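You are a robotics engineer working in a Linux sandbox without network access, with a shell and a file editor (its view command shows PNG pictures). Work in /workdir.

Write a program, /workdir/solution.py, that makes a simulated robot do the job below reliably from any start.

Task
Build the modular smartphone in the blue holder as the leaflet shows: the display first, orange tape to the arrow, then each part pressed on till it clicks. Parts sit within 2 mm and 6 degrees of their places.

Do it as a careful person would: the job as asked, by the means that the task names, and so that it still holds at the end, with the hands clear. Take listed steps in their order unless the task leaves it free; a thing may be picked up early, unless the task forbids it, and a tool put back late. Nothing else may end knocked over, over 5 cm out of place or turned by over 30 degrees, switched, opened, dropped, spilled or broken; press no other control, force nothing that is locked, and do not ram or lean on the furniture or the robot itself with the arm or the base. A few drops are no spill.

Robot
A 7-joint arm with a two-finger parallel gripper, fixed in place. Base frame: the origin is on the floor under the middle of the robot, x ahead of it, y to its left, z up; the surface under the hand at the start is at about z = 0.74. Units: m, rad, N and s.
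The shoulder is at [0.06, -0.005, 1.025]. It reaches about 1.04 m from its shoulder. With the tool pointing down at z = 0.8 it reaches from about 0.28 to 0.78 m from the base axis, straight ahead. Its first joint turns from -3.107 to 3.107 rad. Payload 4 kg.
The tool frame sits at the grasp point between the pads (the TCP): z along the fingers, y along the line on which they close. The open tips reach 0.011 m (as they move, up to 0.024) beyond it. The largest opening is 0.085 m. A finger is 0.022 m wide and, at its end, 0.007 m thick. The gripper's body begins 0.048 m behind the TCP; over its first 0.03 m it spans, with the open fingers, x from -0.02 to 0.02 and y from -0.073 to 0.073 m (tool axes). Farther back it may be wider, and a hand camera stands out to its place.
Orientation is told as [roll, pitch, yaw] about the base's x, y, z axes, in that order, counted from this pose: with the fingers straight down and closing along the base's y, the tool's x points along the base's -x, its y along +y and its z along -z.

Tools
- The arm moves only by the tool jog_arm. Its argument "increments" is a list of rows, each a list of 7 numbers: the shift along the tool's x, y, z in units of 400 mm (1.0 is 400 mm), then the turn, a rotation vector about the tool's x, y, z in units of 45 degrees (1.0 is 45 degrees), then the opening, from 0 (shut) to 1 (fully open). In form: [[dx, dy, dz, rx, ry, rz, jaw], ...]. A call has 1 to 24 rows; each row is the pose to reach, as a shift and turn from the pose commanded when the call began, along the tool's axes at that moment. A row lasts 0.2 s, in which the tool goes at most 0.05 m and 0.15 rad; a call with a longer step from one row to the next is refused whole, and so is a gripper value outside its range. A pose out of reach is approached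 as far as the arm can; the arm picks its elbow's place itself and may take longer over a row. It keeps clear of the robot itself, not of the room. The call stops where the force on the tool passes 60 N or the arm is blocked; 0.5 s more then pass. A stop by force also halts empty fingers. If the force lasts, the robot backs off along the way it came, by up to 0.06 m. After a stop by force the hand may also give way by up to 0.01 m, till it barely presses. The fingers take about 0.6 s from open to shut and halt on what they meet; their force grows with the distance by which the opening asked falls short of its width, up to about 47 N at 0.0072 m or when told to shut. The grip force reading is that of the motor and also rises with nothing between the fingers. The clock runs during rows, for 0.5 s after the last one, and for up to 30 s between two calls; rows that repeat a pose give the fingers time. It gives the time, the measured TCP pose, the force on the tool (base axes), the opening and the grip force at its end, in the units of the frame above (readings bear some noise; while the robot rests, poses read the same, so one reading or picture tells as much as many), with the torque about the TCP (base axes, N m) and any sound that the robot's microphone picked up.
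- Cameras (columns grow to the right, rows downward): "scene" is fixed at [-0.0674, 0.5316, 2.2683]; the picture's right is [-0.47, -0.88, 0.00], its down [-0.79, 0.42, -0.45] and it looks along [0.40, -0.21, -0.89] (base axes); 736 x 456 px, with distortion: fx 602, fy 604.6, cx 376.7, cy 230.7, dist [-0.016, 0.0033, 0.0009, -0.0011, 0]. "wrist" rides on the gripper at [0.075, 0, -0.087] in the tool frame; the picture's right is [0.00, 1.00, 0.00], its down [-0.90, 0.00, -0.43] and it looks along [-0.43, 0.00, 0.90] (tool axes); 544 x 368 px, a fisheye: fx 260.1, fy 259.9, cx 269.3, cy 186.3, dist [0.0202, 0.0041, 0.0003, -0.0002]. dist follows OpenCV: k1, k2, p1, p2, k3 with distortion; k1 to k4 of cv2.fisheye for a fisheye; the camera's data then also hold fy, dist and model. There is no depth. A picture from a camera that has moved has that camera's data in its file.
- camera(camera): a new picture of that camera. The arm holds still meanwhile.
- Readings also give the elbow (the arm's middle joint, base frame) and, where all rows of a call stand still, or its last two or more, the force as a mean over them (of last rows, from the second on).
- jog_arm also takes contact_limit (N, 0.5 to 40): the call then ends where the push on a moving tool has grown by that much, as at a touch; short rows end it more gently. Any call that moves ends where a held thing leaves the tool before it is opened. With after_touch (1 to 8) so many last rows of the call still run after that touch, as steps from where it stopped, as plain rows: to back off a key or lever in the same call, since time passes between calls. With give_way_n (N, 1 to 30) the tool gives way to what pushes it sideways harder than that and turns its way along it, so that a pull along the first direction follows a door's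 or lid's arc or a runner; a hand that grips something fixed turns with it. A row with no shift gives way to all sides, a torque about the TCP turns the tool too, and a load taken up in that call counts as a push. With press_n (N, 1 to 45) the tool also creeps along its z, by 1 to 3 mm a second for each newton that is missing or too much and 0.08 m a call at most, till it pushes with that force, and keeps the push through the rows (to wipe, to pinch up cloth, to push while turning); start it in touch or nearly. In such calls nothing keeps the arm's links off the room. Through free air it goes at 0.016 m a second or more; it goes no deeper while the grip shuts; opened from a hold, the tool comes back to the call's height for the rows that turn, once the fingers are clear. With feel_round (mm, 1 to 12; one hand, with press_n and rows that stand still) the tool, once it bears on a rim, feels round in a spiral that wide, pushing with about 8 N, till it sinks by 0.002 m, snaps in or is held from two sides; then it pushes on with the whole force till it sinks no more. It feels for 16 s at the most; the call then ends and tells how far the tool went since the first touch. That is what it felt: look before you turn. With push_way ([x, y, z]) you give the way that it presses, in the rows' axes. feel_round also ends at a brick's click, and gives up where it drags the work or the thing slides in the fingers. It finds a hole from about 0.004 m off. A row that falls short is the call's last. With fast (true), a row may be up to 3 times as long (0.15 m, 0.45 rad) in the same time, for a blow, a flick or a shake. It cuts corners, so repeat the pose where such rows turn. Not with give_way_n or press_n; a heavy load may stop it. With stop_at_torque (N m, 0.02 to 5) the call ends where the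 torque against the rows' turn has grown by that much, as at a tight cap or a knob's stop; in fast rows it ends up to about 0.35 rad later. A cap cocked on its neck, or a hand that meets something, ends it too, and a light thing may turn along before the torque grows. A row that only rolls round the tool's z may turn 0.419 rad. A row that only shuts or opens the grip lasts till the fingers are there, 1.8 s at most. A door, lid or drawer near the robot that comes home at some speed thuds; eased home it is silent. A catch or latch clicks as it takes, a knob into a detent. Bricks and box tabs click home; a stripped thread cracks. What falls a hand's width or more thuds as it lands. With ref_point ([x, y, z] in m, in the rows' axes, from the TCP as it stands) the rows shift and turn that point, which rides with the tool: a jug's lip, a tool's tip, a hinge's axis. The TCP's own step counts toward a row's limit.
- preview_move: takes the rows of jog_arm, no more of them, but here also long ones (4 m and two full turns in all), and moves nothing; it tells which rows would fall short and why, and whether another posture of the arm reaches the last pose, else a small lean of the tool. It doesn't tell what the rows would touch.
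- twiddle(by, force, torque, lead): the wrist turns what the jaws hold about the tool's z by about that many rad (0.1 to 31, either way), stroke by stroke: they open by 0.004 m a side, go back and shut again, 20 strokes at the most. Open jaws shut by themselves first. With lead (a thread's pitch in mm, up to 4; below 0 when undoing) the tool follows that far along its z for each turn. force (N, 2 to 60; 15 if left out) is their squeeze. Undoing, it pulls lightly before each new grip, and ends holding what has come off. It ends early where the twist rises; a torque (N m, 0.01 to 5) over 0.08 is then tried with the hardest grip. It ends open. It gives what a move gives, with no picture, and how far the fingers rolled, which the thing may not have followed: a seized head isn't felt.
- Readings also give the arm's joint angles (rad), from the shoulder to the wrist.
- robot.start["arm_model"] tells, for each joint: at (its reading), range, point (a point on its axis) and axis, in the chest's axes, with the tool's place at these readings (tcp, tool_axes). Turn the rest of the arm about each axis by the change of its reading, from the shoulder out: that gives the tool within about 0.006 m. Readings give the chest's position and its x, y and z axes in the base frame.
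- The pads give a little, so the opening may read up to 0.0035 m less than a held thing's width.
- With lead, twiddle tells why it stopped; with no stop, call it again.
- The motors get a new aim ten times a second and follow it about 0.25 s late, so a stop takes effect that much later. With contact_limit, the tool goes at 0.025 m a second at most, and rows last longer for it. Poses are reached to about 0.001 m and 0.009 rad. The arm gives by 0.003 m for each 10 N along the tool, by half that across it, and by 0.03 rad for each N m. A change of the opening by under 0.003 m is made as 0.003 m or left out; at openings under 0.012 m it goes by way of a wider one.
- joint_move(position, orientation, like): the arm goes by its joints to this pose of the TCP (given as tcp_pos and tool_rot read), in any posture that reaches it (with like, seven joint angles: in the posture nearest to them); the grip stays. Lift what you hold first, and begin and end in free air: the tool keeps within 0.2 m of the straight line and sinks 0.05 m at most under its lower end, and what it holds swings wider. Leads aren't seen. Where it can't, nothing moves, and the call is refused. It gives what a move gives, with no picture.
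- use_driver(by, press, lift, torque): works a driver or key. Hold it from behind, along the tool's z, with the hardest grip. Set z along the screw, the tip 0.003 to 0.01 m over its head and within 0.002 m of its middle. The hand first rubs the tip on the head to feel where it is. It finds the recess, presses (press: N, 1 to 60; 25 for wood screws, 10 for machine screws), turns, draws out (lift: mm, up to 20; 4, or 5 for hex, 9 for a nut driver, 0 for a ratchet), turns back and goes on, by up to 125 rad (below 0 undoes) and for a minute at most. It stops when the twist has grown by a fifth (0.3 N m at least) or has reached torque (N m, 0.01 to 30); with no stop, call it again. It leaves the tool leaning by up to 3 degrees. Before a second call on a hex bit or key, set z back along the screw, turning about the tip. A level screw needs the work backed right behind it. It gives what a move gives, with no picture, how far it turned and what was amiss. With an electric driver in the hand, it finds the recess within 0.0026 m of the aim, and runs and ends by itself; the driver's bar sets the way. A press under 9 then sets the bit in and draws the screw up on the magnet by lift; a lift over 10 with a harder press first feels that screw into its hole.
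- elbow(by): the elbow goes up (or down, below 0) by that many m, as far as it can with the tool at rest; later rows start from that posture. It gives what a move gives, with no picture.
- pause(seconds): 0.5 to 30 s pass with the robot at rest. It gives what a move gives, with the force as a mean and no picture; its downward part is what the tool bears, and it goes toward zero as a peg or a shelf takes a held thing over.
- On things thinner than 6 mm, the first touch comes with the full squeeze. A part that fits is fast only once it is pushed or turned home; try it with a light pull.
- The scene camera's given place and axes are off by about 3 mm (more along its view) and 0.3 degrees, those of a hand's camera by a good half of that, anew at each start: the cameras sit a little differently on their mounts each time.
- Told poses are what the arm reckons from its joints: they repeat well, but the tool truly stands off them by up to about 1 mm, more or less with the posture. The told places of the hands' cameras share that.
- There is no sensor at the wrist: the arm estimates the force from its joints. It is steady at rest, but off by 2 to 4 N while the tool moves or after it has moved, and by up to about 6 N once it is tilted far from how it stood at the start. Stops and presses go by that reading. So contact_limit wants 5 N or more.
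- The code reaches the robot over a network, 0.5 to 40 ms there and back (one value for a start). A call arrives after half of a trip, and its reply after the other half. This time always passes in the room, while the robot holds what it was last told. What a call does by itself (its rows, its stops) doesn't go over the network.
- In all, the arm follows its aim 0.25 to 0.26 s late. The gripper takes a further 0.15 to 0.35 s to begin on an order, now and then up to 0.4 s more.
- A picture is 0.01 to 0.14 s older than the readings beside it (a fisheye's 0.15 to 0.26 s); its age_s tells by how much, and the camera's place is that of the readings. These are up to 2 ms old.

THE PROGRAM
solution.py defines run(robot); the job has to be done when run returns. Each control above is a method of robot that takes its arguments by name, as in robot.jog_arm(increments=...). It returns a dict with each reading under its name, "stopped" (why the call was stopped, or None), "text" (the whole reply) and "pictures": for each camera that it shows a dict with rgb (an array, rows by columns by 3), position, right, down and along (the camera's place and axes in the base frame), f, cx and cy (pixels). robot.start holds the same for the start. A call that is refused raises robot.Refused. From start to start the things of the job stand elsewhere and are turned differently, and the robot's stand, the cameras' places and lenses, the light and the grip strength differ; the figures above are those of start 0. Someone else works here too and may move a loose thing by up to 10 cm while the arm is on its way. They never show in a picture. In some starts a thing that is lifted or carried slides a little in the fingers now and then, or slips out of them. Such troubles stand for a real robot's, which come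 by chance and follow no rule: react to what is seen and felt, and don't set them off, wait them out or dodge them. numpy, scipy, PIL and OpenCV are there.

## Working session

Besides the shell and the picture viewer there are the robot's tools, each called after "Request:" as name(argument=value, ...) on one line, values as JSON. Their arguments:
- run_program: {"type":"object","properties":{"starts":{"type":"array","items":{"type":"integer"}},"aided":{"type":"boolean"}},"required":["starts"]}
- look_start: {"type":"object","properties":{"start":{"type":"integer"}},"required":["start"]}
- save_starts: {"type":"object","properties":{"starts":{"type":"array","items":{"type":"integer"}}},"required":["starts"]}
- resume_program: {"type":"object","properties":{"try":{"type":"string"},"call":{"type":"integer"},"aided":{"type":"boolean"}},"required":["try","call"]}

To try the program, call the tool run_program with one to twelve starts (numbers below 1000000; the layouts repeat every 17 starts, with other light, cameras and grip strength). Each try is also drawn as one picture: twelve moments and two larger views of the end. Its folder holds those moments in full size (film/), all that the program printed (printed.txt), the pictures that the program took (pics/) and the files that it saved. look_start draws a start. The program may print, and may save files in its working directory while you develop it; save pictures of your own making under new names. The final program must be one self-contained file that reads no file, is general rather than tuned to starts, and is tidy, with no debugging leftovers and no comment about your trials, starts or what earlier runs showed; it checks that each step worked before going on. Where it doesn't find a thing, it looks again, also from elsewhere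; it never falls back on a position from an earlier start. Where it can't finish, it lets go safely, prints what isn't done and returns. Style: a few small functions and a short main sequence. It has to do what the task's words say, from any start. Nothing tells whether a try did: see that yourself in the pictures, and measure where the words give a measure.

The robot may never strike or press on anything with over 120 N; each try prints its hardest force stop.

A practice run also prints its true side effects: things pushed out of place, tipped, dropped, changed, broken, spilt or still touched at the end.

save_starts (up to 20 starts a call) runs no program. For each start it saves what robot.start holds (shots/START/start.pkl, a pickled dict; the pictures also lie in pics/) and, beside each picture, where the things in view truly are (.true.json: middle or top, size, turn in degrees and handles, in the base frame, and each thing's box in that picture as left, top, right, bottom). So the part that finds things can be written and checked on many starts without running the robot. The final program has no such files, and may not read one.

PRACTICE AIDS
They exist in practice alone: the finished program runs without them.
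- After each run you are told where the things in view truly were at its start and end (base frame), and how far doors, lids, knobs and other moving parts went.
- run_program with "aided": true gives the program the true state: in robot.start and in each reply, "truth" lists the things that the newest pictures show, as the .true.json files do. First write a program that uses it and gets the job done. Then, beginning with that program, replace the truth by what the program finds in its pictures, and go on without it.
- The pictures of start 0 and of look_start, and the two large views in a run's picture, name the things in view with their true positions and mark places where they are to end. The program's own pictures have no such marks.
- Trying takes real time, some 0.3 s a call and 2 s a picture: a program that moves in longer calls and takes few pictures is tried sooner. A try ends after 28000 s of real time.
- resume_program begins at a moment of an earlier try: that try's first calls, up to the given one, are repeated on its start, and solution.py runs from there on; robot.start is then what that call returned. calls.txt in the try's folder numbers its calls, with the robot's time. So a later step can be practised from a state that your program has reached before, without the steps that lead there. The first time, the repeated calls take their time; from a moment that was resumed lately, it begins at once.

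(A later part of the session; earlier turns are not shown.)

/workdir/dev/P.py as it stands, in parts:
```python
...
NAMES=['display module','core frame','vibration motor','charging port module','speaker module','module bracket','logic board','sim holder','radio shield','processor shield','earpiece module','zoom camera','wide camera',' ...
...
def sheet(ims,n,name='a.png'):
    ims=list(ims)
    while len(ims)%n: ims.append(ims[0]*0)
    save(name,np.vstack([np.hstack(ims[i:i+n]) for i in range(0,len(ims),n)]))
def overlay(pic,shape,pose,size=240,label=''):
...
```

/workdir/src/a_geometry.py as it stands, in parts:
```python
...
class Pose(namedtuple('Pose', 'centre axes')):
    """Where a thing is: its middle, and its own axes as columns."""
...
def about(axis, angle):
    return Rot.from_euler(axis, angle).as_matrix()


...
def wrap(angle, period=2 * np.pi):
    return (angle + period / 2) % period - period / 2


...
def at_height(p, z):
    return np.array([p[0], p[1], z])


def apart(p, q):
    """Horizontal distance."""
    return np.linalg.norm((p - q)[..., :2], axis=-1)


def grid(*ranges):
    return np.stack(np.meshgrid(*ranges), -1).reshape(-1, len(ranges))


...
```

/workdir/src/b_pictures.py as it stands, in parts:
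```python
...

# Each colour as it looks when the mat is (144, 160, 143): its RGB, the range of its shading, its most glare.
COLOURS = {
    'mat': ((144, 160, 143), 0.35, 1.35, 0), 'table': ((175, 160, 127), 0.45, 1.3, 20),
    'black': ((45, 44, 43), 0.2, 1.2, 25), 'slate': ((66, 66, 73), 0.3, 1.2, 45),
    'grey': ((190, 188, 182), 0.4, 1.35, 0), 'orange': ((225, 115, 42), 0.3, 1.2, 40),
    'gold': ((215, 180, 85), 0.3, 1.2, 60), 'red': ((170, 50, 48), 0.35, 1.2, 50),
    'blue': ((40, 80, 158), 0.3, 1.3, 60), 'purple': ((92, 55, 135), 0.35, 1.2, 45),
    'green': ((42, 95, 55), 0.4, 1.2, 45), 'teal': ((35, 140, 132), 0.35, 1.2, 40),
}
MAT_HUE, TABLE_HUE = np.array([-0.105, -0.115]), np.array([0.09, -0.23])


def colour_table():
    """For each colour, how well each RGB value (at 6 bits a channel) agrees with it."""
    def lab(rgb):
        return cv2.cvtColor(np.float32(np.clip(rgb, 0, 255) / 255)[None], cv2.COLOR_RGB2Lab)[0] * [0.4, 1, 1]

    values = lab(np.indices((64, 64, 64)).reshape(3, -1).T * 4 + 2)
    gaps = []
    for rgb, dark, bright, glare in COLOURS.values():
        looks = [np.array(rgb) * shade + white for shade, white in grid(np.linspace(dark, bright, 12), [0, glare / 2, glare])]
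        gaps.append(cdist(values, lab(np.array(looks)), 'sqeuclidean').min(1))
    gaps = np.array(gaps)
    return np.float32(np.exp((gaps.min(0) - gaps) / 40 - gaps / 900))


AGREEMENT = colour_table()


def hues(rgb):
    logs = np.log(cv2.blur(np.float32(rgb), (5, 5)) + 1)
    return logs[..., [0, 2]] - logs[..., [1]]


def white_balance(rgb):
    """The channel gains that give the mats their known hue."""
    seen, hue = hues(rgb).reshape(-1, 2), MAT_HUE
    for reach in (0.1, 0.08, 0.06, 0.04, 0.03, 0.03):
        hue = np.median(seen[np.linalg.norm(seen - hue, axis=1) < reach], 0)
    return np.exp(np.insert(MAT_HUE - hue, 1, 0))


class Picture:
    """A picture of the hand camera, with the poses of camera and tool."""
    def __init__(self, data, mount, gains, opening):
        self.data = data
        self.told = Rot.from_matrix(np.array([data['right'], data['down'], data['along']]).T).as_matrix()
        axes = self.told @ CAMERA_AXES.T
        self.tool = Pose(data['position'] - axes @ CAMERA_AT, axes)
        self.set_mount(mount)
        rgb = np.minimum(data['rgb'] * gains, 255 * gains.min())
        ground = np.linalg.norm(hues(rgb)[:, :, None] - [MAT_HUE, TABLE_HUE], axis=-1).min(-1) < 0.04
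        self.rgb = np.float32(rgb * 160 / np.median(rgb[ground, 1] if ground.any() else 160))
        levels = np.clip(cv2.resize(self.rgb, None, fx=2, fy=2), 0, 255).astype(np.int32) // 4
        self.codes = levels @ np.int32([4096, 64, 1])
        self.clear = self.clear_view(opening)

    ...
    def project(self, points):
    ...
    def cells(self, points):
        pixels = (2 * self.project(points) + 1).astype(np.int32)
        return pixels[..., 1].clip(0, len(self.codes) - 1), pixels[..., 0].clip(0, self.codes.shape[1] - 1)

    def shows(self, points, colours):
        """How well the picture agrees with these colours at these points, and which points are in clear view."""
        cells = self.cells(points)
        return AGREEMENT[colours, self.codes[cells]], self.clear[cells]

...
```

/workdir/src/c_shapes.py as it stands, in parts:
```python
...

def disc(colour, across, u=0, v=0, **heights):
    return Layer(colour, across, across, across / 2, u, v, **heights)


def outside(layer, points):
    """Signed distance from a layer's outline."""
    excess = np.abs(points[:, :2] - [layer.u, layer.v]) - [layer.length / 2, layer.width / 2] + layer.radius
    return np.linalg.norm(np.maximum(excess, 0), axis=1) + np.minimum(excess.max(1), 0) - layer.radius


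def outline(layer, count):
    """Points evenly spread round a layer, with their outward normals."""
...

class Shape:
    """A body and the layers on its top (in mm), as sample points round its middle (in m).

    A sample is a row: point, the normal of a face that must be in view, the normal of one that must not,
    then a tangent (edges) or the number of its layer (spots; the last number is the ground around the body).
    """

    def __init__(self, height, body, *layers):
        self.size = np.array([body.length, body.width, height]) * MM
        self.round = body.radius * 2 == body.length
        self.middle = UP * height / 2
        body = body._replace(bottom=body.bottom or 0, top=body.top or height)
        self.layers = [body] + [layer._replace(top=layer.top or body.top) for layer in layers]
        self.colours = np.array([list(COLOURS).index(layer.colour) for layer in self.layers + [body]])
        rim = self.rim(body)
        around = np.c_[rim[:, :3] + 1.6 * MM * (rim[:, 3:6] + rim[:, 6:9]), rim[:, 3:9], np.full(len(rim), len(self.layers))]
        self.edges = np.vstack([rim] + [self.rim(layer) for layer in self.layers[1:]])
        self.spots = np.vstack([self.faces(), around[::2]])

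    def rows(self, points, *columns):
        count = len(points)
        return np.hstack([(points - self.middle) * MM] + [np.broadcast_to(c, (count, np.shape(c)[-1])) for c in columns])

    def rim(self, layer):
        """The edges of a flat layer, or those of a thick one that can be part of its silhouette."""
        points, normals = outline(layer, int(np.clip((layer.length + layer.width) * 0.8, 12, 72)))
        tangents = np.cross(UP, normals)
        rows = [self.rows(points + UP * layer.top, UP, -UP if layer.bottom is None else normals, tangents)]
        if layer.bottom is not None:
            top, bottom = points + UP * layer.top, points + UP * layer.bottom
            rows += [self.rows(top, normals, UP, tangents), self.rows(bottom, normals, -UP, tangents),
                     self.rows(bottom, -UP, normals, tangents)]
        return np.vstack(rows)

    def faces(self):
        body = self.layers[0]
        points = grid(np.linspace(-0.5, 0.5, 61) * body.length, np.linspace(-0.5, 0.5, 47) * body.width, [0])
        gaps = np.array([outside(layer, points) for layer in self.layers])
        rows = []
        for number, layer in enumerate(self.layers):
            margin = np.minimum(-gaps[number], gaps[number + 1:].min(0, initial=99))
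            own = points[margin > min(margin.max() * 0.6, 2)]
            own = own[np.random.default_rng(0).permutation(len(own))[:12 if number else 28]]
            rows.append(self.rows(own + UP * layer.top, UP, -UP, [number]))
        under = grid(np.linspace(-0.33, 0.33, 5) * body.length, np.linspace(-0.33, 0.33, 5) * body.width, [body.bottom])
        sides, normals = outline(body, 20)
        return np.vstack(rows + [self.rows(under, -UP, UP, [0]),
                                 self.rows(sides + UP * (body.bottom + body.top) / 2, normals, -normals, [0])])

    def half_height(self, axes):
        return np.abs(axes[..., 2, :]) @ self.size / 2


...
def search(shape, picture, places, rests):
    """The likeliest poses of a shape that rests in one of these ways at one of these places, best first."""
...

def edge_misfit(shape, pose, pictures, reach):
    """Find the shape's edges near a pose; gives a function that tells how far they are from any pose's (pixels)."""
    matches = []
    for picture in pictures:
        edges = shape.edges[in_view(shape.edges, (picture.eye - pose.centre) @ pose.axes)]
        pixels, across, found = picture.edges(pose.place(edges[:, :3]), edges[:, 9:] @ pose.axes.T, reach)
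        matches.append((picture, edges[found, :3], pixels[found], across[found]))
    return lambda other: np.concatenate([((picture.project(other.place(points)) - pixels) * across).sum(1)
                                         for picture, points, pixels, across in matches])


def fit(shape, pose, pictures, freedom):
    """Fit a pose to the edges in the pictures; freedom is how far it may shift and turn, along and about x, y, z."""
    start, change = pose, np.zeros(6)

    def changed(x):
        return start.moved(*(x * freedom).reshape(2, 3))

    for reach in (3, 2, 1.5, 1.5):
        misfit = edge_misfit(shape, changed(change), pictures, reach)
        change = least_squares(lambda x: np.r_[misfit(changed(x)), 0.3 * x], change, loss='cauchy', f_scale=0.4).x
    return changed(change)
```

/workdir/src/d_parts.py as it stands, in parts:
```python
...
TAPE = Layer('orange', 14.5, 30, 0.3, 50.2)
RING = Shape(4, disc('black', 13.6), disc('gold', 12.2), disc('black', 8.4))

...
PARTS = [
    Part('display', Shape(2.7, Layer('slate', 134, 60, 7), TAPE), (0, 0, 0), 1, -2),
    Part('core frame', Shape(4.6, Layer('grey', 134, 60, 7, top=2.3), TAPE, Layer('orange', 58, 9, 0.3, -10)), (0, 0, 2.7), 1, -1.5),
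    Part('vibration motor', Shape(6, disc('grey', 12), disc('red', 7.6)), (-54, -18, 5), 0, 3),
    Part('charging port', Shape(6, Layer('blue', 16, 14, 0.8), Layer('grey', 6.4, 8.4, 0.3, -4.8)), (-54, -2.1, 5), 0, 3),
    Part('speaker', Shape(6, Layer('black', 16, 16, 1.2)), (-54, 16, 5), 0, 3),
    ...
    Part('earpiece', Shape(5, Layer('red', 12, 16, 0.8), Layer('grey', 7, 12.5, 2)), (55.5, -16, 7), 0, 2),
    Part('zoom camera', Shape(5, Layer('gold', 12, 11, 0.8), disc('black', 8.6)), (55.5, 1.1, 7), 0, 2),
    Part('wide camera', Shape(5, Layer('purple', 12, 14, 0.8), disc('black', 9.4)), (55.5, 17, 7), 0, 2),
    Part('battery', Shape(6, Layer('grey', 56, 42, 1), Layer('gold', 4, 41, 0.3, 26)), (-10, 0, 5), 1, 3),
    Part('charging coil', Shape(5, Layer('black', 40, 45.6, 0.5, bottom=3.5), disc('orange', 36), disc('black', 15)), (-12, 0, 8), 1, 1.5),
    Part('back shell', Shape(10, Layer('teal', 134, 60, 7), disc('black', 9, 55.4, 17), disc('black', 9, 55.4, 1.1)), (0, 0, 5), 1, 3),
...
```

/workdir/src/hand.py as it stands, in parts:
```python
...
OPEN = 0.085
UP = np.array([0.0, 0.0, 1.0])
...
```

View /workdir/view/a.png

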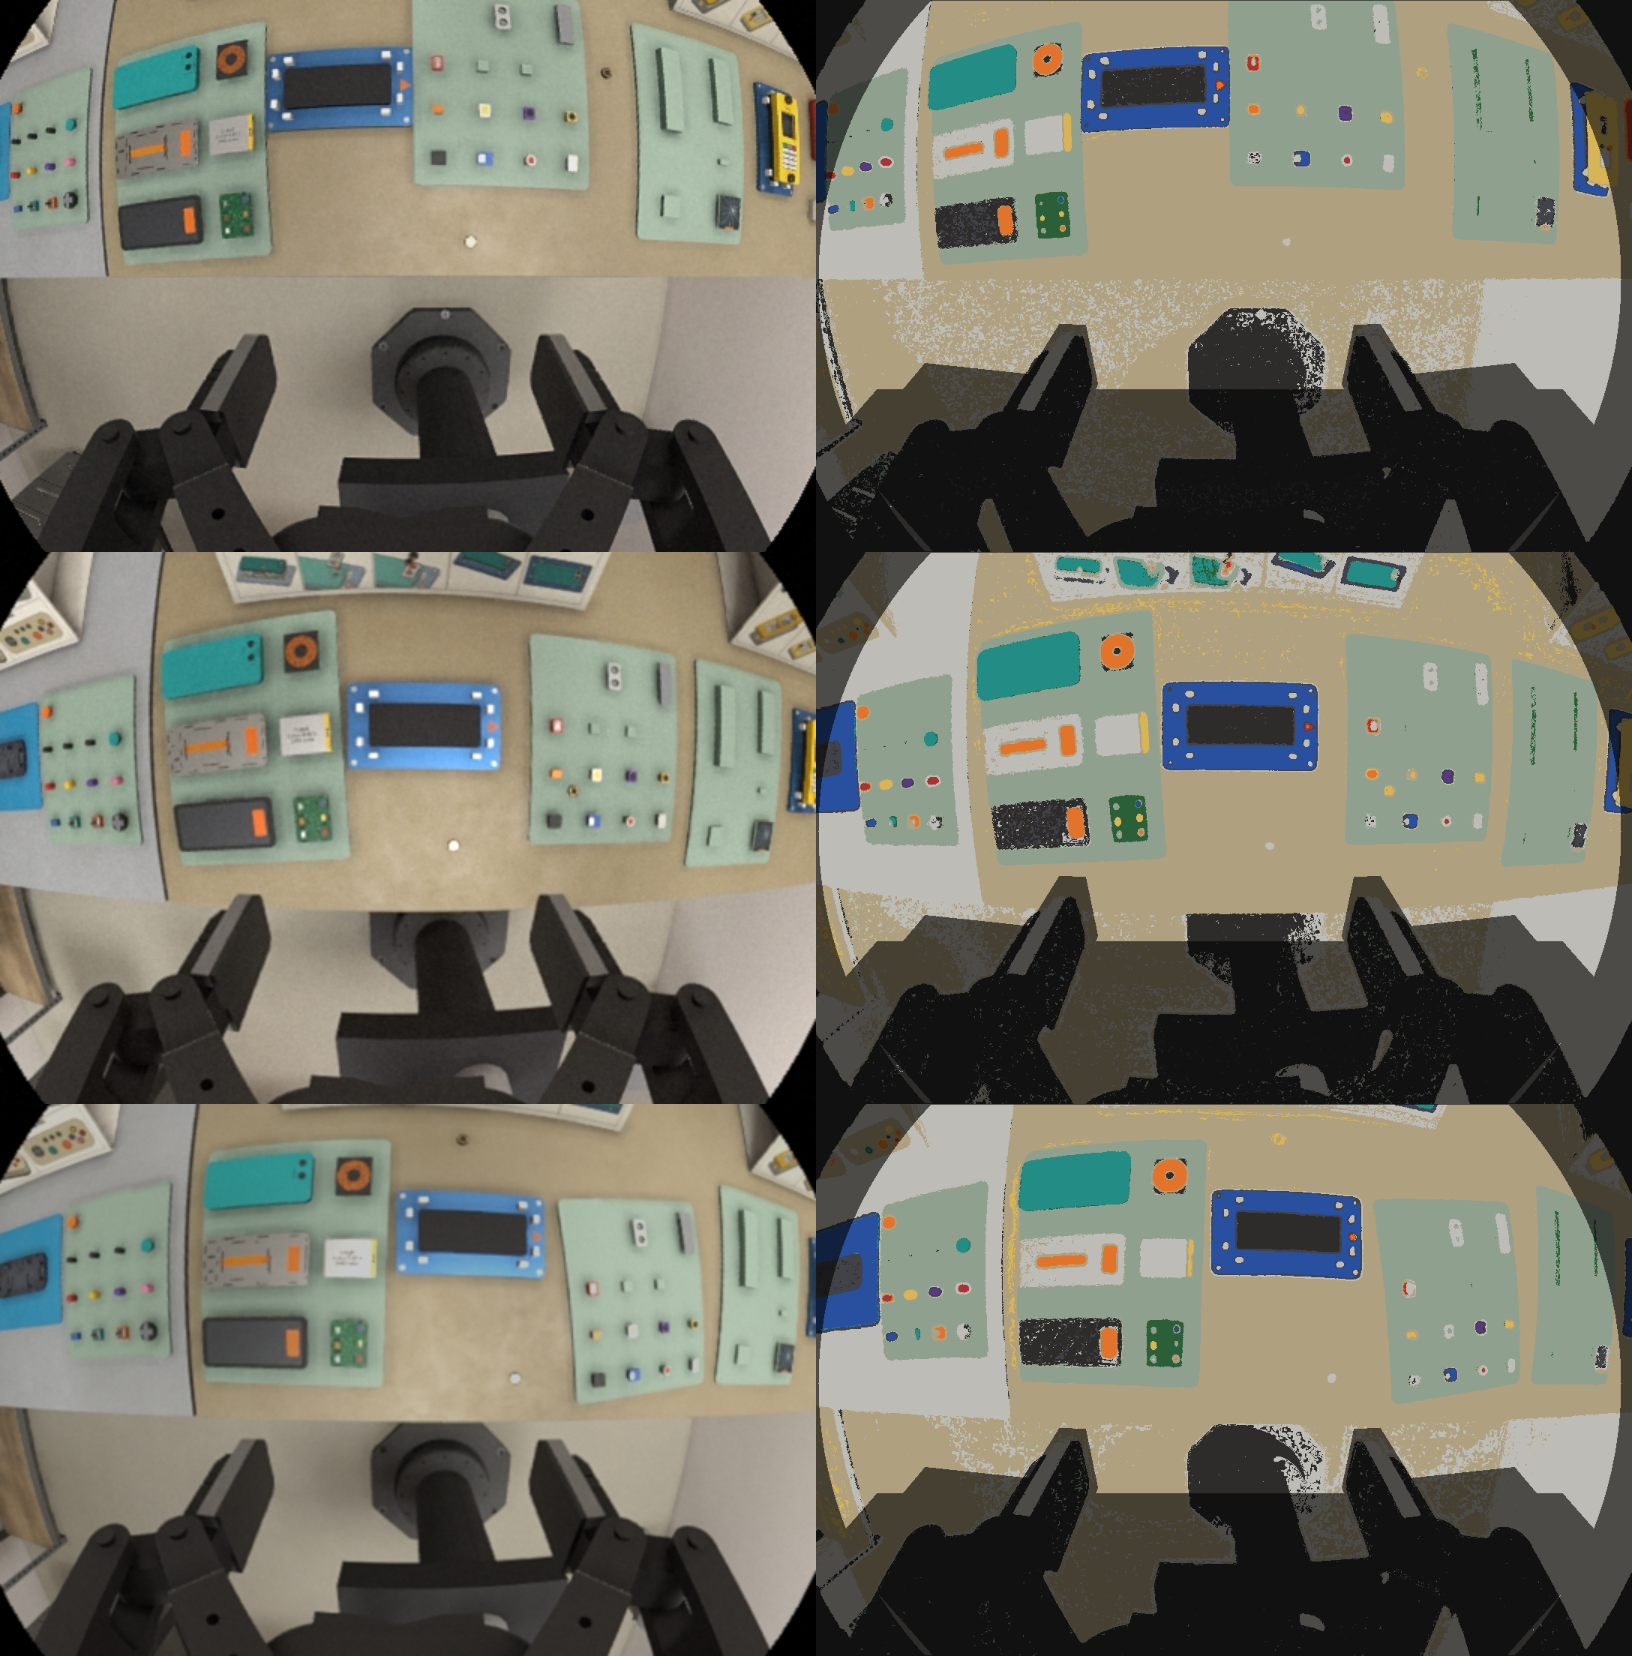

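```bash
cd /workdir && cat > dev/t11.py <<'E'
from P import *
import collections
R=collections.defaultdict(list); bad=[]
t0=time.time()
for n in range(17,26):
    S=pickle.load(open(f'runs/016_start{n}/shots.pkl','rb'))
    g=white_balance(S[0][1]['rgb'])
    T={t['name']:t for s in S for t in s[2]}
    for s in S[1:]:
        p=Picture(s[1],np.zeros(6),g,OPEN)
        for part,name in zip(PARTS[:17],NAMES):
            if name not in T: continue
            c=np.array(T[name]['centre']); inc=np.degrees(np.arctan2(apart(c,p.eye),p.eye[2]-c[2]))
            if inc>48 or not p.clear[p.cells(c+grid([-.5,.5],[-.5,.5],[0])*part.shape.size[[1,0,2]])].all(): continue
            st=max(part.shape.size[:2].min()/5,2*MM)
            G=grid(np.arange(-.35,.35,st),np.arange(-.35,.35,st),[0])+at_height(p.eye,STAND); G=G[(apart(G,p.eye)<0.33)&(G[:,0]<T['charging coil']['centre'][0]+0.09)]
            f=search(part.shape,p,G,[np.eye(3)])
            good=[sc for sc,q in f if apart(q.centre,c)<0.007 and (part.shape.round or abs(wrap(q.yaw-np.radians(T[name]['yaw']),np.pi if name!='speaker module' else np.pi/2))<0.3)]
            other=[(sc,q) for sc,q in f if apart(q.centre,c)>0.008]
            a=max(good,default=0); b=other[0][0] if other else 0
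            R[name].append((inc,a,b))
            if a<b*1.1 and inc>18: bad+=[overlay(p,part.shape,Pose(c,about('z',np.radians(T[name]['yaw']))),150,'%s %d %.2f'%(name[:5],inc,a)),overlay(p,part.shape,other[0][1],150,'%.2f'%b)] if other else []
print(time.time()-t0)
for k,v in R.items():
    v=np.array(v)
    print('%-22s'%k,*['%d-%d: n%2d true %.2f/%.2f false %.2f/%.2f |'%(lo,hi,m.sum(),v[m,1].min(),np.median(v[m,1]),np.median(v[m,2]),v[m,2].max()) for lo,hi in((0,18),(18,32),(32,48)) for m in [(v[:,0]>=lo)&(v[:,0]<hi)] if m.any()])
if bad: sheet(bad[:96],12)
print(len(bad)//2)
E
time python3 dev/t11.py
```

```text
229.92695212364197
vibration motor        0-18: n 9 true 0.76/0.80 false 0.48/0.50 | 18-32: n 2 true 0.79/0.80 false 0.52/0.53 | 32-48: n11 true 0.00/0.71 false 0.44/0.56 |
charging port module   0-18: n 9 true 0.96/0.98 false 0.87/0.90 | 18-32: n 3 true 0.92/0.92 false 0.81/0.81 | 32-48: n10 true 0.87/0.91 false 0.66/0.81 |
speaker module         0-18: n 2 true 0.88/0.89 false 0.72/0.75 | 18-32: n15 true 0.77/0.89 false 0.73/0.80 | 32-48: n 2 true 0.85/0.86 false 0.76/0.78 |
sim holder             0-18: n10 true 0.00/0.48 false 0.37/0.41 | 18-32: n10 true 0.00/0.00 false 0.35/0.38 | 32-48: n13 true 0.00/0.38 false 0.35/0.38 |
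radio shield           0-18: n 6 true 0.97/0.99 false 0.82/0.84 | 18-32: n21 true 0.00/0.94 false 0.84/0.88 |
processor shield       0-18: n 6 true 0.80/0.81 false 0.84/0.85 | 18-32: n 5 true 0.79/0.85 false 0.83/0.85 | 32-48: n 7 true 0.00/0.83 false 0.81/0.87 |
earpiece module        0-18: n 4 true 0.93/0.94 false 0.30/0.39 | 18-32: n29 true 0.43/0.89 false 0.28/0.42 | 32-48: n 3 true 0.85/0.87 false 0.27/0.34 |
zoom camera            0-18: n 8 true 0.00/0.00 false 0.41/0.73 | 18-32: n10 true 0.00/0.00 false 0.30/0.60 | 32-48: n12 true 0.00/0.24 false 0.30/0.45 |
wide camera            0-18: n11 true 0.22/0.82 false 0.16/0.19 | 18-32: n 7 true 0.19/0.23 false 0.21/0.27 | 32-48: n16 true 0.00/0.43 false 0.24/0.41 |
module bracket         0-18: n 7 true 0.66/0.76 false 0.70/0.76 | 18-32: n 5 true 0.72/0.74 false 0.70/0.76 | 32-48: n 9 true 0.74/0.77 false 0.71/0.73 |
core frame             0-18: n18 true 0.00/0.68 false 0.25/0.28 | 32-48: n18 true 0.62/0.68 false 0.29/0.33 |
slim battery           18-32: n35 true 0.00/0.68 false 0.51/0.57 |
charging coil          0-18: n 5 true 0.71/0.74 false 0.26/0.30 | 18-32: n13 true 0.00/0.80 false 0.27/0.29 |
teal back shell        0-18: n 9 true 0.00/0.18 false 0.53/0.70 | 32-48: n 9 true 0.00/0.00 false 0.35/0.50 |
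display module         0-18: n 9 true 0.48/0.79 false 0.38/0.39 | 32-48: n 9 true 0.72/0.75 false 0.36/0.39 |
logic board            0-18: n 3 true 0.00/0.00 false 0.00/0.00 | 18-32: n15 true 0.00/0.00 false 0.00/0.10 |
camera bezel           0-18: n 4 true 0.00/0.24 false 0.42/0.45 | 18-32: n 4 true 0.00/0.00 false 0.49/0.72 | 32-48: n 8 true 0.00/0.00 false 0.53/0.67 |
105
real	3m51.239s
user	6m14.744s
sys	0m13.872s
```

View /workdir/view/a.png

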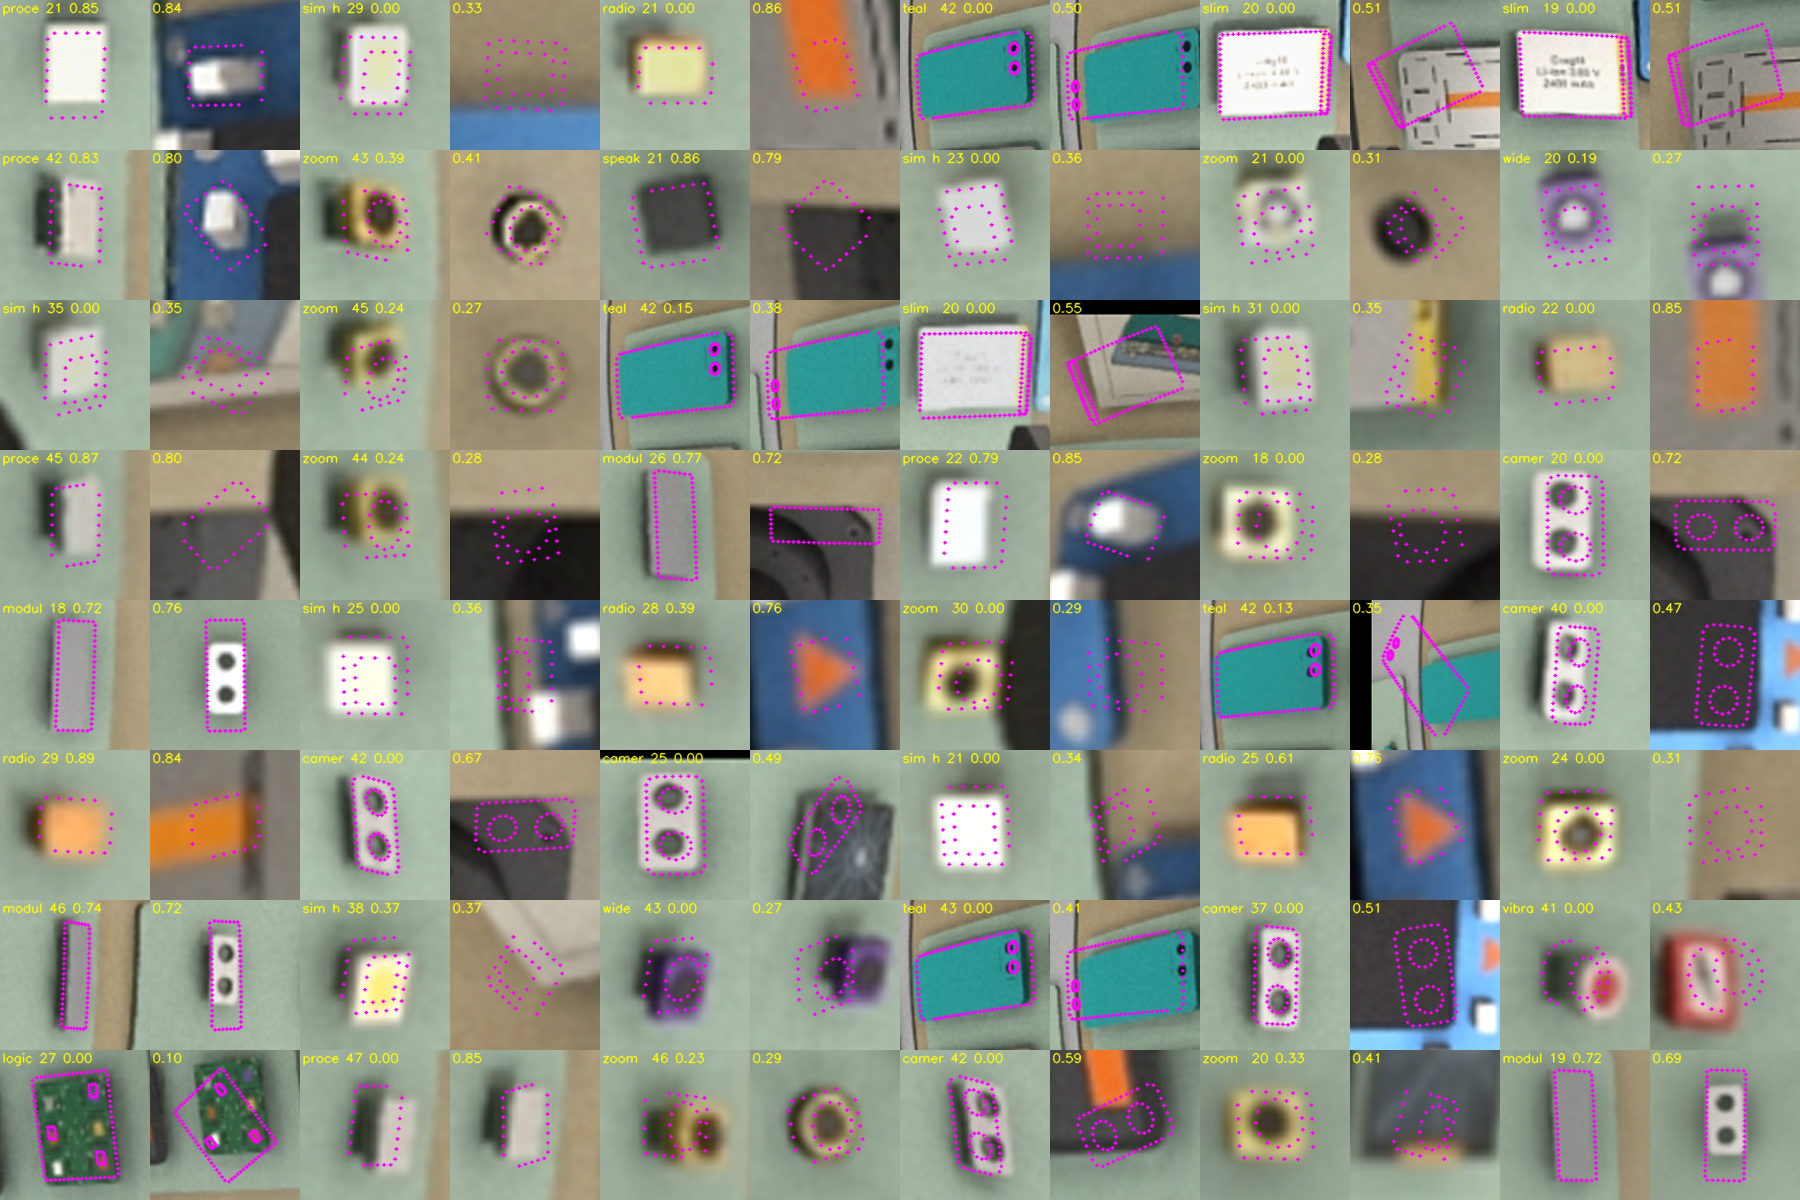

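```bash
cd /workdir && python3 - <<'E'
import re
s=open('src/b_pictures.py').read()
a=s.index("# Each colour"); b=s.index("def hues")
s=s[:a]+'''# Each colour as it looks when the mat is (144, 160, 143): its RGB, the range of its shading, its most glare.
COLOURS = {
    'mat': ((144, 160, 143), 0.3, 1.35, 0), 'table': ((175, 160, 127), 0.45, 1.25, 10),
    'black': ((45, 44, 43), 0.2, 1.2, 25), 'slate': ((66, 66, 73), 0.3, 1.2, 45),
    'grey': ((190, 188, 182), 0.45, 1.35, 0), 'orange': ((225, 115, 42), 0.35, 1.2, 50),
    'gold': ((215, 180, 85), 0.4, 1.25, 90), 'red': ((170, 50, 48), 0.35, 1.2, 50),
    'blue': ((40, 80, 158), 0.3, 1.3, 60), 'purple': ((92, 55, 135), 0.35, 1.2, 45),
    'green': ((42, 95, 55), 0.5, 1.2, 45), 'teal': ((35, 140, 132), 0.35, 1.2, 40),
}
COLOUR_NAMES = [*COLOURS, 'dark', 'ground']
MAT_HUE, TABLE_HUE = np.array([-0.105, -0.115]), np.array([0.09, -0.23])


def colour_table():
    """For each colour name, how well each RGB value (at 6 bits a channel) agrees with it."""
    def lab(rgb):
        return cv2.cvtColor(np.float32(np.clip(rgb, 0, 255) / 255)[None], cv2.COLOR_RGB2Lab)[0] * [0.4, 1, 1]

    values = np.indices((64, 64, 64)).reshape(3, -1).T * 4 + 2
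    gaps = []
    for rgb, dark, bright, glare in COLOURS.values():
        looks = [np.array(rgb) * shade + white for shade, white in grid(np.linspace(dark, bright, 16), [0, glare / 2, glare])]
        gaps.append(cdist(lab(values), lab(np.array(looks)), 'sqeuclidean').min(1))
    table = np.exp((np.min(gaps, 0) - gaps) / 20 - np.array(gaps) / 1500)
    darkness = np.clip((125 - values @ [0.3, 0.6, 0.1]) / 40, 0, 1)
    return np.float32([*table, darkness, table[:2].max(0)])


AGREEMENT = colour_table()


'''+s[b:]
s=s.replace("""        rgb = np.minimum(data['rgb'] * gains, 255 * gains.min())
""","""        rgb = data['rgb'] * gains
        rgb[data['rgb'].min(2) > 235] = 255
""")
open('src/b_pictures.py','w').write(s)

s=open('src/c_shapes.py').read()
a=s.index("class Shape:"); b=s.index("def edge_misfit")
s=s[:a]+'''class Shape:
    """A body and the layers on its top (in mm), as sample points round its middle (in m).

    A sample is a row: a point, the normal of a face that must be in view, the normal of one that must not,
    then a tangent (edges) or the number of its layer (spots).
    """

    def __init__(self, height, body, *layers):
        self.size = np.array([body.length, body.width, height]) * MM
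        self.round = body.radius * 2 == body.length
        self.middle = UP * height / 2
        body = body._replace(bottom=body.bottom or 0, top=body.top or height)
        self.layers = [body] + [layer._replace(top=layer.top or body.top) for layer in layers]
        self.colours = np.array([COLOUR_NAMES.index(layer.colour) for layer in self.layers])
        self.edges = np.vstack([self.rim(layer) for layer in self.layers])
        self.spots = self.faces()
        self.around = self.rim(body)[::2]
        self.around[:, :3] += 1.8 * MM * (self.around[:, 3:6] + self.around[:, 6:9])

    def rows(self, points, *columns):
        return np.hstack([(points - self.middle) * MM] + [np.broadcast_to(c, (len(points), np.shape(c)[-1])) for c in columns])

    def rim(self, layer):
        """The edges of a flat layer, or those of a thick one that can be part of its silhouette."""
        points, normals = outline(layer, int(np.clip((layer.length + layer.width) * 0.8, 12, 72)))
        tangents, top = np.cross(UP, normals), points + UP * layer.top
        if layer.bottom is None:
            return self.rows(top, UP, -UP, tangents)
        bottom = points + UP * layer.bottom
        return np.vstack([self.rows(top, UP, normals, tangents), self.rows(top, normals, UP, tangents),
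                          self.rows(bottom, normals, -UP, tangents), self.rows(bottom, -UP, normals, tangents)])

    def faces(self):
        body = self.layers[0]
        points = grid(np.linspace(-0.5, 0.5, 61) * body.length, np.linspace(-0.5, 0.5, 47) * body.width, [0])
        points = np.random.default_rng(0).permutation(points)
        gaps = np.array([outside(layer, points) for layer in self.layers])
        rows = []
        for number, layer in enumerate(self.layers):
            margin = np.minimum(-gaps[number], gaps[number + 1:].min(0, initial=99))
            own = points[margin > min(margin.max() * 0.5, 1.5)][:12 if number else 40]
            rows.append(self.rows(own + UP * layer.top, UP, -UP, [number]))
        sides, normals = outline(body, 40)
        return np.vstack(rows + [self.rows(points[gaps[0] < -1.5][:40] + UP * body.bottom, -UP, UP, [0]),
                                 self.rows(sides + UP * (body.bottom + body.top) / 2, normals, -normals, [0])])

    def half_height(self, axes):
        return np.abs(axes[2]) @ self.size / 2


def in_view(samples, eyes):
    """Which samples count from these eye points (in the shape's own axes)."""
    def facing(normals):
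        return eyes @ normals.T > (samples[:, :3] * normals).sum(1)

    return facing(samples[:, 3:6]) & ~facing(samples[:, 6:9])


def likeness(shape, pictures, centres, axes):
    """From 0 to 1 for each pose (all with the same side up): its layers show their colours, with bare ground around."""
    spots = shape.spots[shape.spots[:, 3:6] @ axes[0, 2] > 0.6]
    layers = spots[:, 9].astype(int)
    scores = 0
    for picture in pictures:
        def shown(samples, colours):
            agree, clear = picture.shows(np.float32(samples[:, :3] @ axes.transpose(0, 2, 1) + centres[:, None]), colours)
            return agree * clear + 0.4 * ~clear

        agree = shown(spots, shape.colours[layers])
        marks = [0.35 + 0.65 * agree[:, layers == number].mean(1) for number in np.unique(layers)[1:]]
        body, ground = shown(shape.around, np.array([shape.colours[0], len(AGREEMENT) - 1])[:, None, None])
        due = in_view(shape.around, np.einsum('ni,nij->nj', picture.eye - centres, axes))
        around = ((0.5 * (1 - body) + 0.5 * ground) * due).sum(1) / due.sum(1)
        scores += agree[:, layers == 0].mean(1) * (np.mean(marks, 0) if marks else 1) * around
    return scores / len(pictures)


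def search(shape, pictures, places, rests):
    """The likeliest poses of a shape that rests in one of these ways at one of these places, with their marks, best first."""
    pitch = shape.pitch
    seeds = []
    for rest in rests:
        centres = places + UP * shape.half_height(rest)
        probes = centres[:, None] + grid([-1, 0, 1], [-1, 0, 1], [0]) * pitch
        agree, clear = pictures[0].shows(probes, np.unique(shape.colours[shape.colours < len(COLOURS)])[:, None, None])
        centres = centres[(agree.max(0) * clear).mean(1) > 0.3]
        yaws = [0] if shape.round and abs(rest[2, 2]) > 0.9 else np.arange(0, 2 * np.pi, 2 * pitch / shape.size.max())
        for turn in about('z', yaws) @ rest if len(centres) else []:
            scores = likeness(shape, pictures[:1], centres, np.broadcast_to(turn, (len(centres), 3, 3)))
            seeds += [(scores[k], Pose(centres[k], turn)) for k in np.argsort(-scores)[:20] if scores[k] > 0.1]
    kept = []
    for _, pose in sorted(seeds, key=lambda seed: -seed[0]):
        rivals = [other for other in kept if apart(other.centre, pose.centre) < 3.5 * pitch]
        if len(kept) < 6 + 4 * len(rests) and len(rivals) < 2 + 2 * len(rests) \\
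                and all(np.trace(other.axes.T @ pose.axes) < 2 for other in rivals):
            kept.append(pose)
    poses = [fit(shape, climb(shape, pictures, pose), pictures, LYING) for pose in kept]
    return sorted(((grade(shape, pose, pictures), pose) for pose in poses), key=lambda found: -found[0])


def climb(shape, pictures, pose):
    """Shift a pose, also along the first picture's line of sight, and turn it on the level till it is likeliest."""
    ray = (pose.centre - pictures[0].eye) / (pose.centre - pictures[0].eye)[2]
    scan = grid([0], [0], sorted(np.arange(-14, 24, 2) * MM, key=abs), [0])
    nudges = grid([0, -1, 1], [0, -1, 1], [0], [0, -1, 1]) * shape.pitch
    for steps in [nudges * 0.5, scan, nudges * 0.4, nudges * 0.25, scan, nudges * 0.2, nudges * 0.1, nudges * 0.05]:
        centres = pose.centre + steps[:, :3] * [1, 1, 0] + steps[:, 2:3] * ray
        axes = about('z', steps[:, 3] * 2 / shape.size.max()) @ pose.axes
        above = centres[:, 2] - shape.half_height(pose.axes) > TABLE - 3 * MM
        best = (likeness(shape, pictures, centres, axes) * above - np.abs(steps[:, 2])).argmax()
        pose = Pose(centres[best], axes[best])
    return pose


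def grade(shape, pose, pictures):
    """How well a pose explains the pictures' colours and edges, from 0 to 1."""
    due = sum(in_view(shape.edges, (picture.eye - pose.centre) @ pose.axes).sum() for picture in pictures)
    on_edge = np.exp(-edge_misfit(shape, pose, pictures, 1.5)(pose) ** 2).sum() / due
    return np.sqrt(likeness(shape, pictures, pose.centre[None], pose.axes[None])[0]) * on_edge


'''+s[b:]
s=s.replace("        self.middle = UP * height / 2\n","        self.middle = UP * height / 2\n        self.pitch = max(self.size[:2].min() / 5, 2 * MM)\n")
s=s.replace("\n\ndef disc(","LYING = np.array([2 * MM, 2 * MM, 2 * MM, 0, 0, 0.1])\n\n\ndef disc(",1)
s=s.replace("change = least_squares(lambda x: np.r_[misfit(changed(x)), 0.3 * x], change, loss='cauchy', f_scale=0.4).x",
"""errors = misfit(changed(change))
        slopes = np.array([misfit(changed(change + step)) - errors for step in np.eye(6) * 0.01]).T / 0.01
        step = np.zeros(6)
        for _ in range(6):
            weighted = slopes.T / (1 + ((errors + slopes @ step) / 0.4) ** 2)
            step = -np.linalg.solve(weighted @ slopes + 0.1 * np.eye(6), weighted @ errors + 0.1 * change)
        change += step""")
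open('src/c_shapes.py','w').write(s)
s=open('src/d_parts.py').read()
s=s.replace("disc('black', 8.4)","disc('dark', 8.4)").replace("disc('black', 8.6)","disc('dark', 8.6)").replace("disc('black', 9","disc('dark', 9").replace("disc('black', 15)","disc('dark', 15)").replace("disc('black', 13.6)","disc('dark', 13.6)")
open('src/d_parts.py','w').write(s)
E
cat > dev/t11.py <<'E'
from P import *
import collections
R=collections.defaultdict(list); bad=[]
t0=time.time()
for n in map(int,sys.argv[1:]):
    S=pickle.load(open(f'runs/016_start{n}/shots.pkl','rb'))
    g=white_balance(S[0][1]['rgb'])
    T={t['name']:t for s in S for t in s[2]}
    pics=[Picture(s[1],np.zeros(6),g,OPEN) for s in S[1:]]
    for part,name in zip(PARTS[:18],NAMES):
        if name not in T: continue
        C=np.array([t['centre'] for s in S for t in s[2] if t['name']==name])
        F=[];t1=time.time()
        for p in pics:
            st=part.shape.pitch
            G=grid(np.arange(-.35,.35,st),np.arange(-.35,.35,st),[0])+at_height(p.eye,STAND); G=G[(apart(G,p.eye)<0.3)&(G[:,0]<T['charging coil']['centre'][0]+0.09)&(G[:,0]>T['display module']['centre'][0]-0.07)]
            F+=[(sc,q,p) for sc,q in search(part.shape,[p],G,[np.eye(3)])]
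        F.sort(key=lambda f:-f[0])
        d=lambda q,p:np.linalg.norm(p.project(C)-p.project(q.centre),axis=1).min()
        good=[f for f in F if d(f[1],f[2])<6]
        other=[f for f in F if d(f[1],f[2])>=6]
        a=good[0][0] if good else 0; b=other[0][0] if other else 0
        yaw=np.degrees(wrap(good[0][1].yaw-np.radians(T[name]['yaw']))) if good else 0
        R[name].append('%.2f/%.2f(%4d)'%(a,b,yaw))
        if n==int(sys.argv[1]): R[name].insert(0,'%.1fs'%(time.time()-t1))
        if a<b*1.3 and other and good: bad+=[overlay(good[0][2],part.shape,good[0][1],150,'%s %.2f'%(name[:5],a)),overlay(other[0][2],part.shape,other[0][1],150,'%.2f'%b)]
print(time.time()-t0)
for k,v in R.items(): print('%-22s'%k,*v)
if bad: sheet(bad[:96],12)
print(len(bad)//2)
E
export OMP_NUM_THREADS=1 OPENBLAS_NUM_THREADS=1; time python3 dev/t11.py 17 18 20 22 23
```

```text
154.14448976516724
display module         0.8s 0.83/0.19(   0) 0.81/0.19(   0) 0.75/0.18(   0) 0.79/0.25(   0) 0.86/0.18(   0)
core frame             1.1s 0.82/0.38(   0) 0.82/0.39(   0) 0.81/0.38(   0) 0.80/0.73(   0) 0.84/0.41(   0)
vibration motor        0.5s 0.69/0.37(  88) 0.69/0.38(  87) 0.91/0.31( 103) 0.75/0.29(  82) 0.55/0.36(  71)
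charging port module   2.7s 0.79/0.50(   1) 0.69/0.49(   0) 0.70/0.45(  -1) 0.67/0.42(   0) 0.73/0.48(   0)
speaker module         1.1s 0.94/0.53(-179) 0.94/0.39( -89) 0.96/0.46( 178) 0.96/0.50( 179) 0.95/0.48( 179)
module bracket         4.5s 0.93/0.62(-179) 0.82/0.46(-179) 0.84/0.53(   0) 0.84/0.50(-179) 0.76/0.58(   0)
logic board            0.2s 0.49/0.24(-179) 0.77/0.19(   0) 0.28/0.23( -11) 0.73/0.15(   0) 0.78/0.21(   0)
sim holder             5.1s 0.58/0.28( 178) 0.44/0.23(  -6) 0.33/0.31(   2) 0.37/0.29(   0) 0.50/0.27(  87)
radio shield           0.9s 0.96/0.71(-179) 0.94/0.70(   0) 0.87/0.71(  -2) 0.83/0.71(   2) 0.93/0.75(-175)
processor shield       2.9s 0.91/0.63(   0) 0.83/0.59(  -1) 0.83/0.68(   0) 0.87/0.75(   0) 0.80/0.72(-179)
earpiece module        3.0s 0.57/0.24(   2) 0.62/0.28(-179) 0.62/0.26(  -3) 0.60/0.19( 178) 0.71/0.58(  -1)
zoom camera            3.4s 0.68/0.44(-179) 0.48/0.44(-107) 0.71/0.49( -89) 0.23/0.46(  49) 0.60/0.45(  -7)
wide camera            0.5s 0.81/0.40(-179) 0.74/0.41( 179) 0.69/0.38(   0) 0.58/0.40( 178) 0.76/0.41(   0)
slim battery           1.6s 0.87/0.26(   0) 0.87/0.20(   0) 0.88/0.22(   0) 0.84/0.25(   0) 0.86/0.18(   0)
charging coil          1.0s 0.85/0.28(   0) 0.79/0.26(-179) 0.78/0.25(   0) 0.81/0.22(-178) 0.85/0.21(   0)
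teal back shell        0.6s 0.85/0.48(   0) 0.90/0.45(   0) 0.87/0.22(   0) 0.83/0.89(   0) 0.90/0.47(   0)
camera bezel           0.88/0.36(   0)
14
real	2m36.214s
user	2m34.067s
sys	0m0.411s
```

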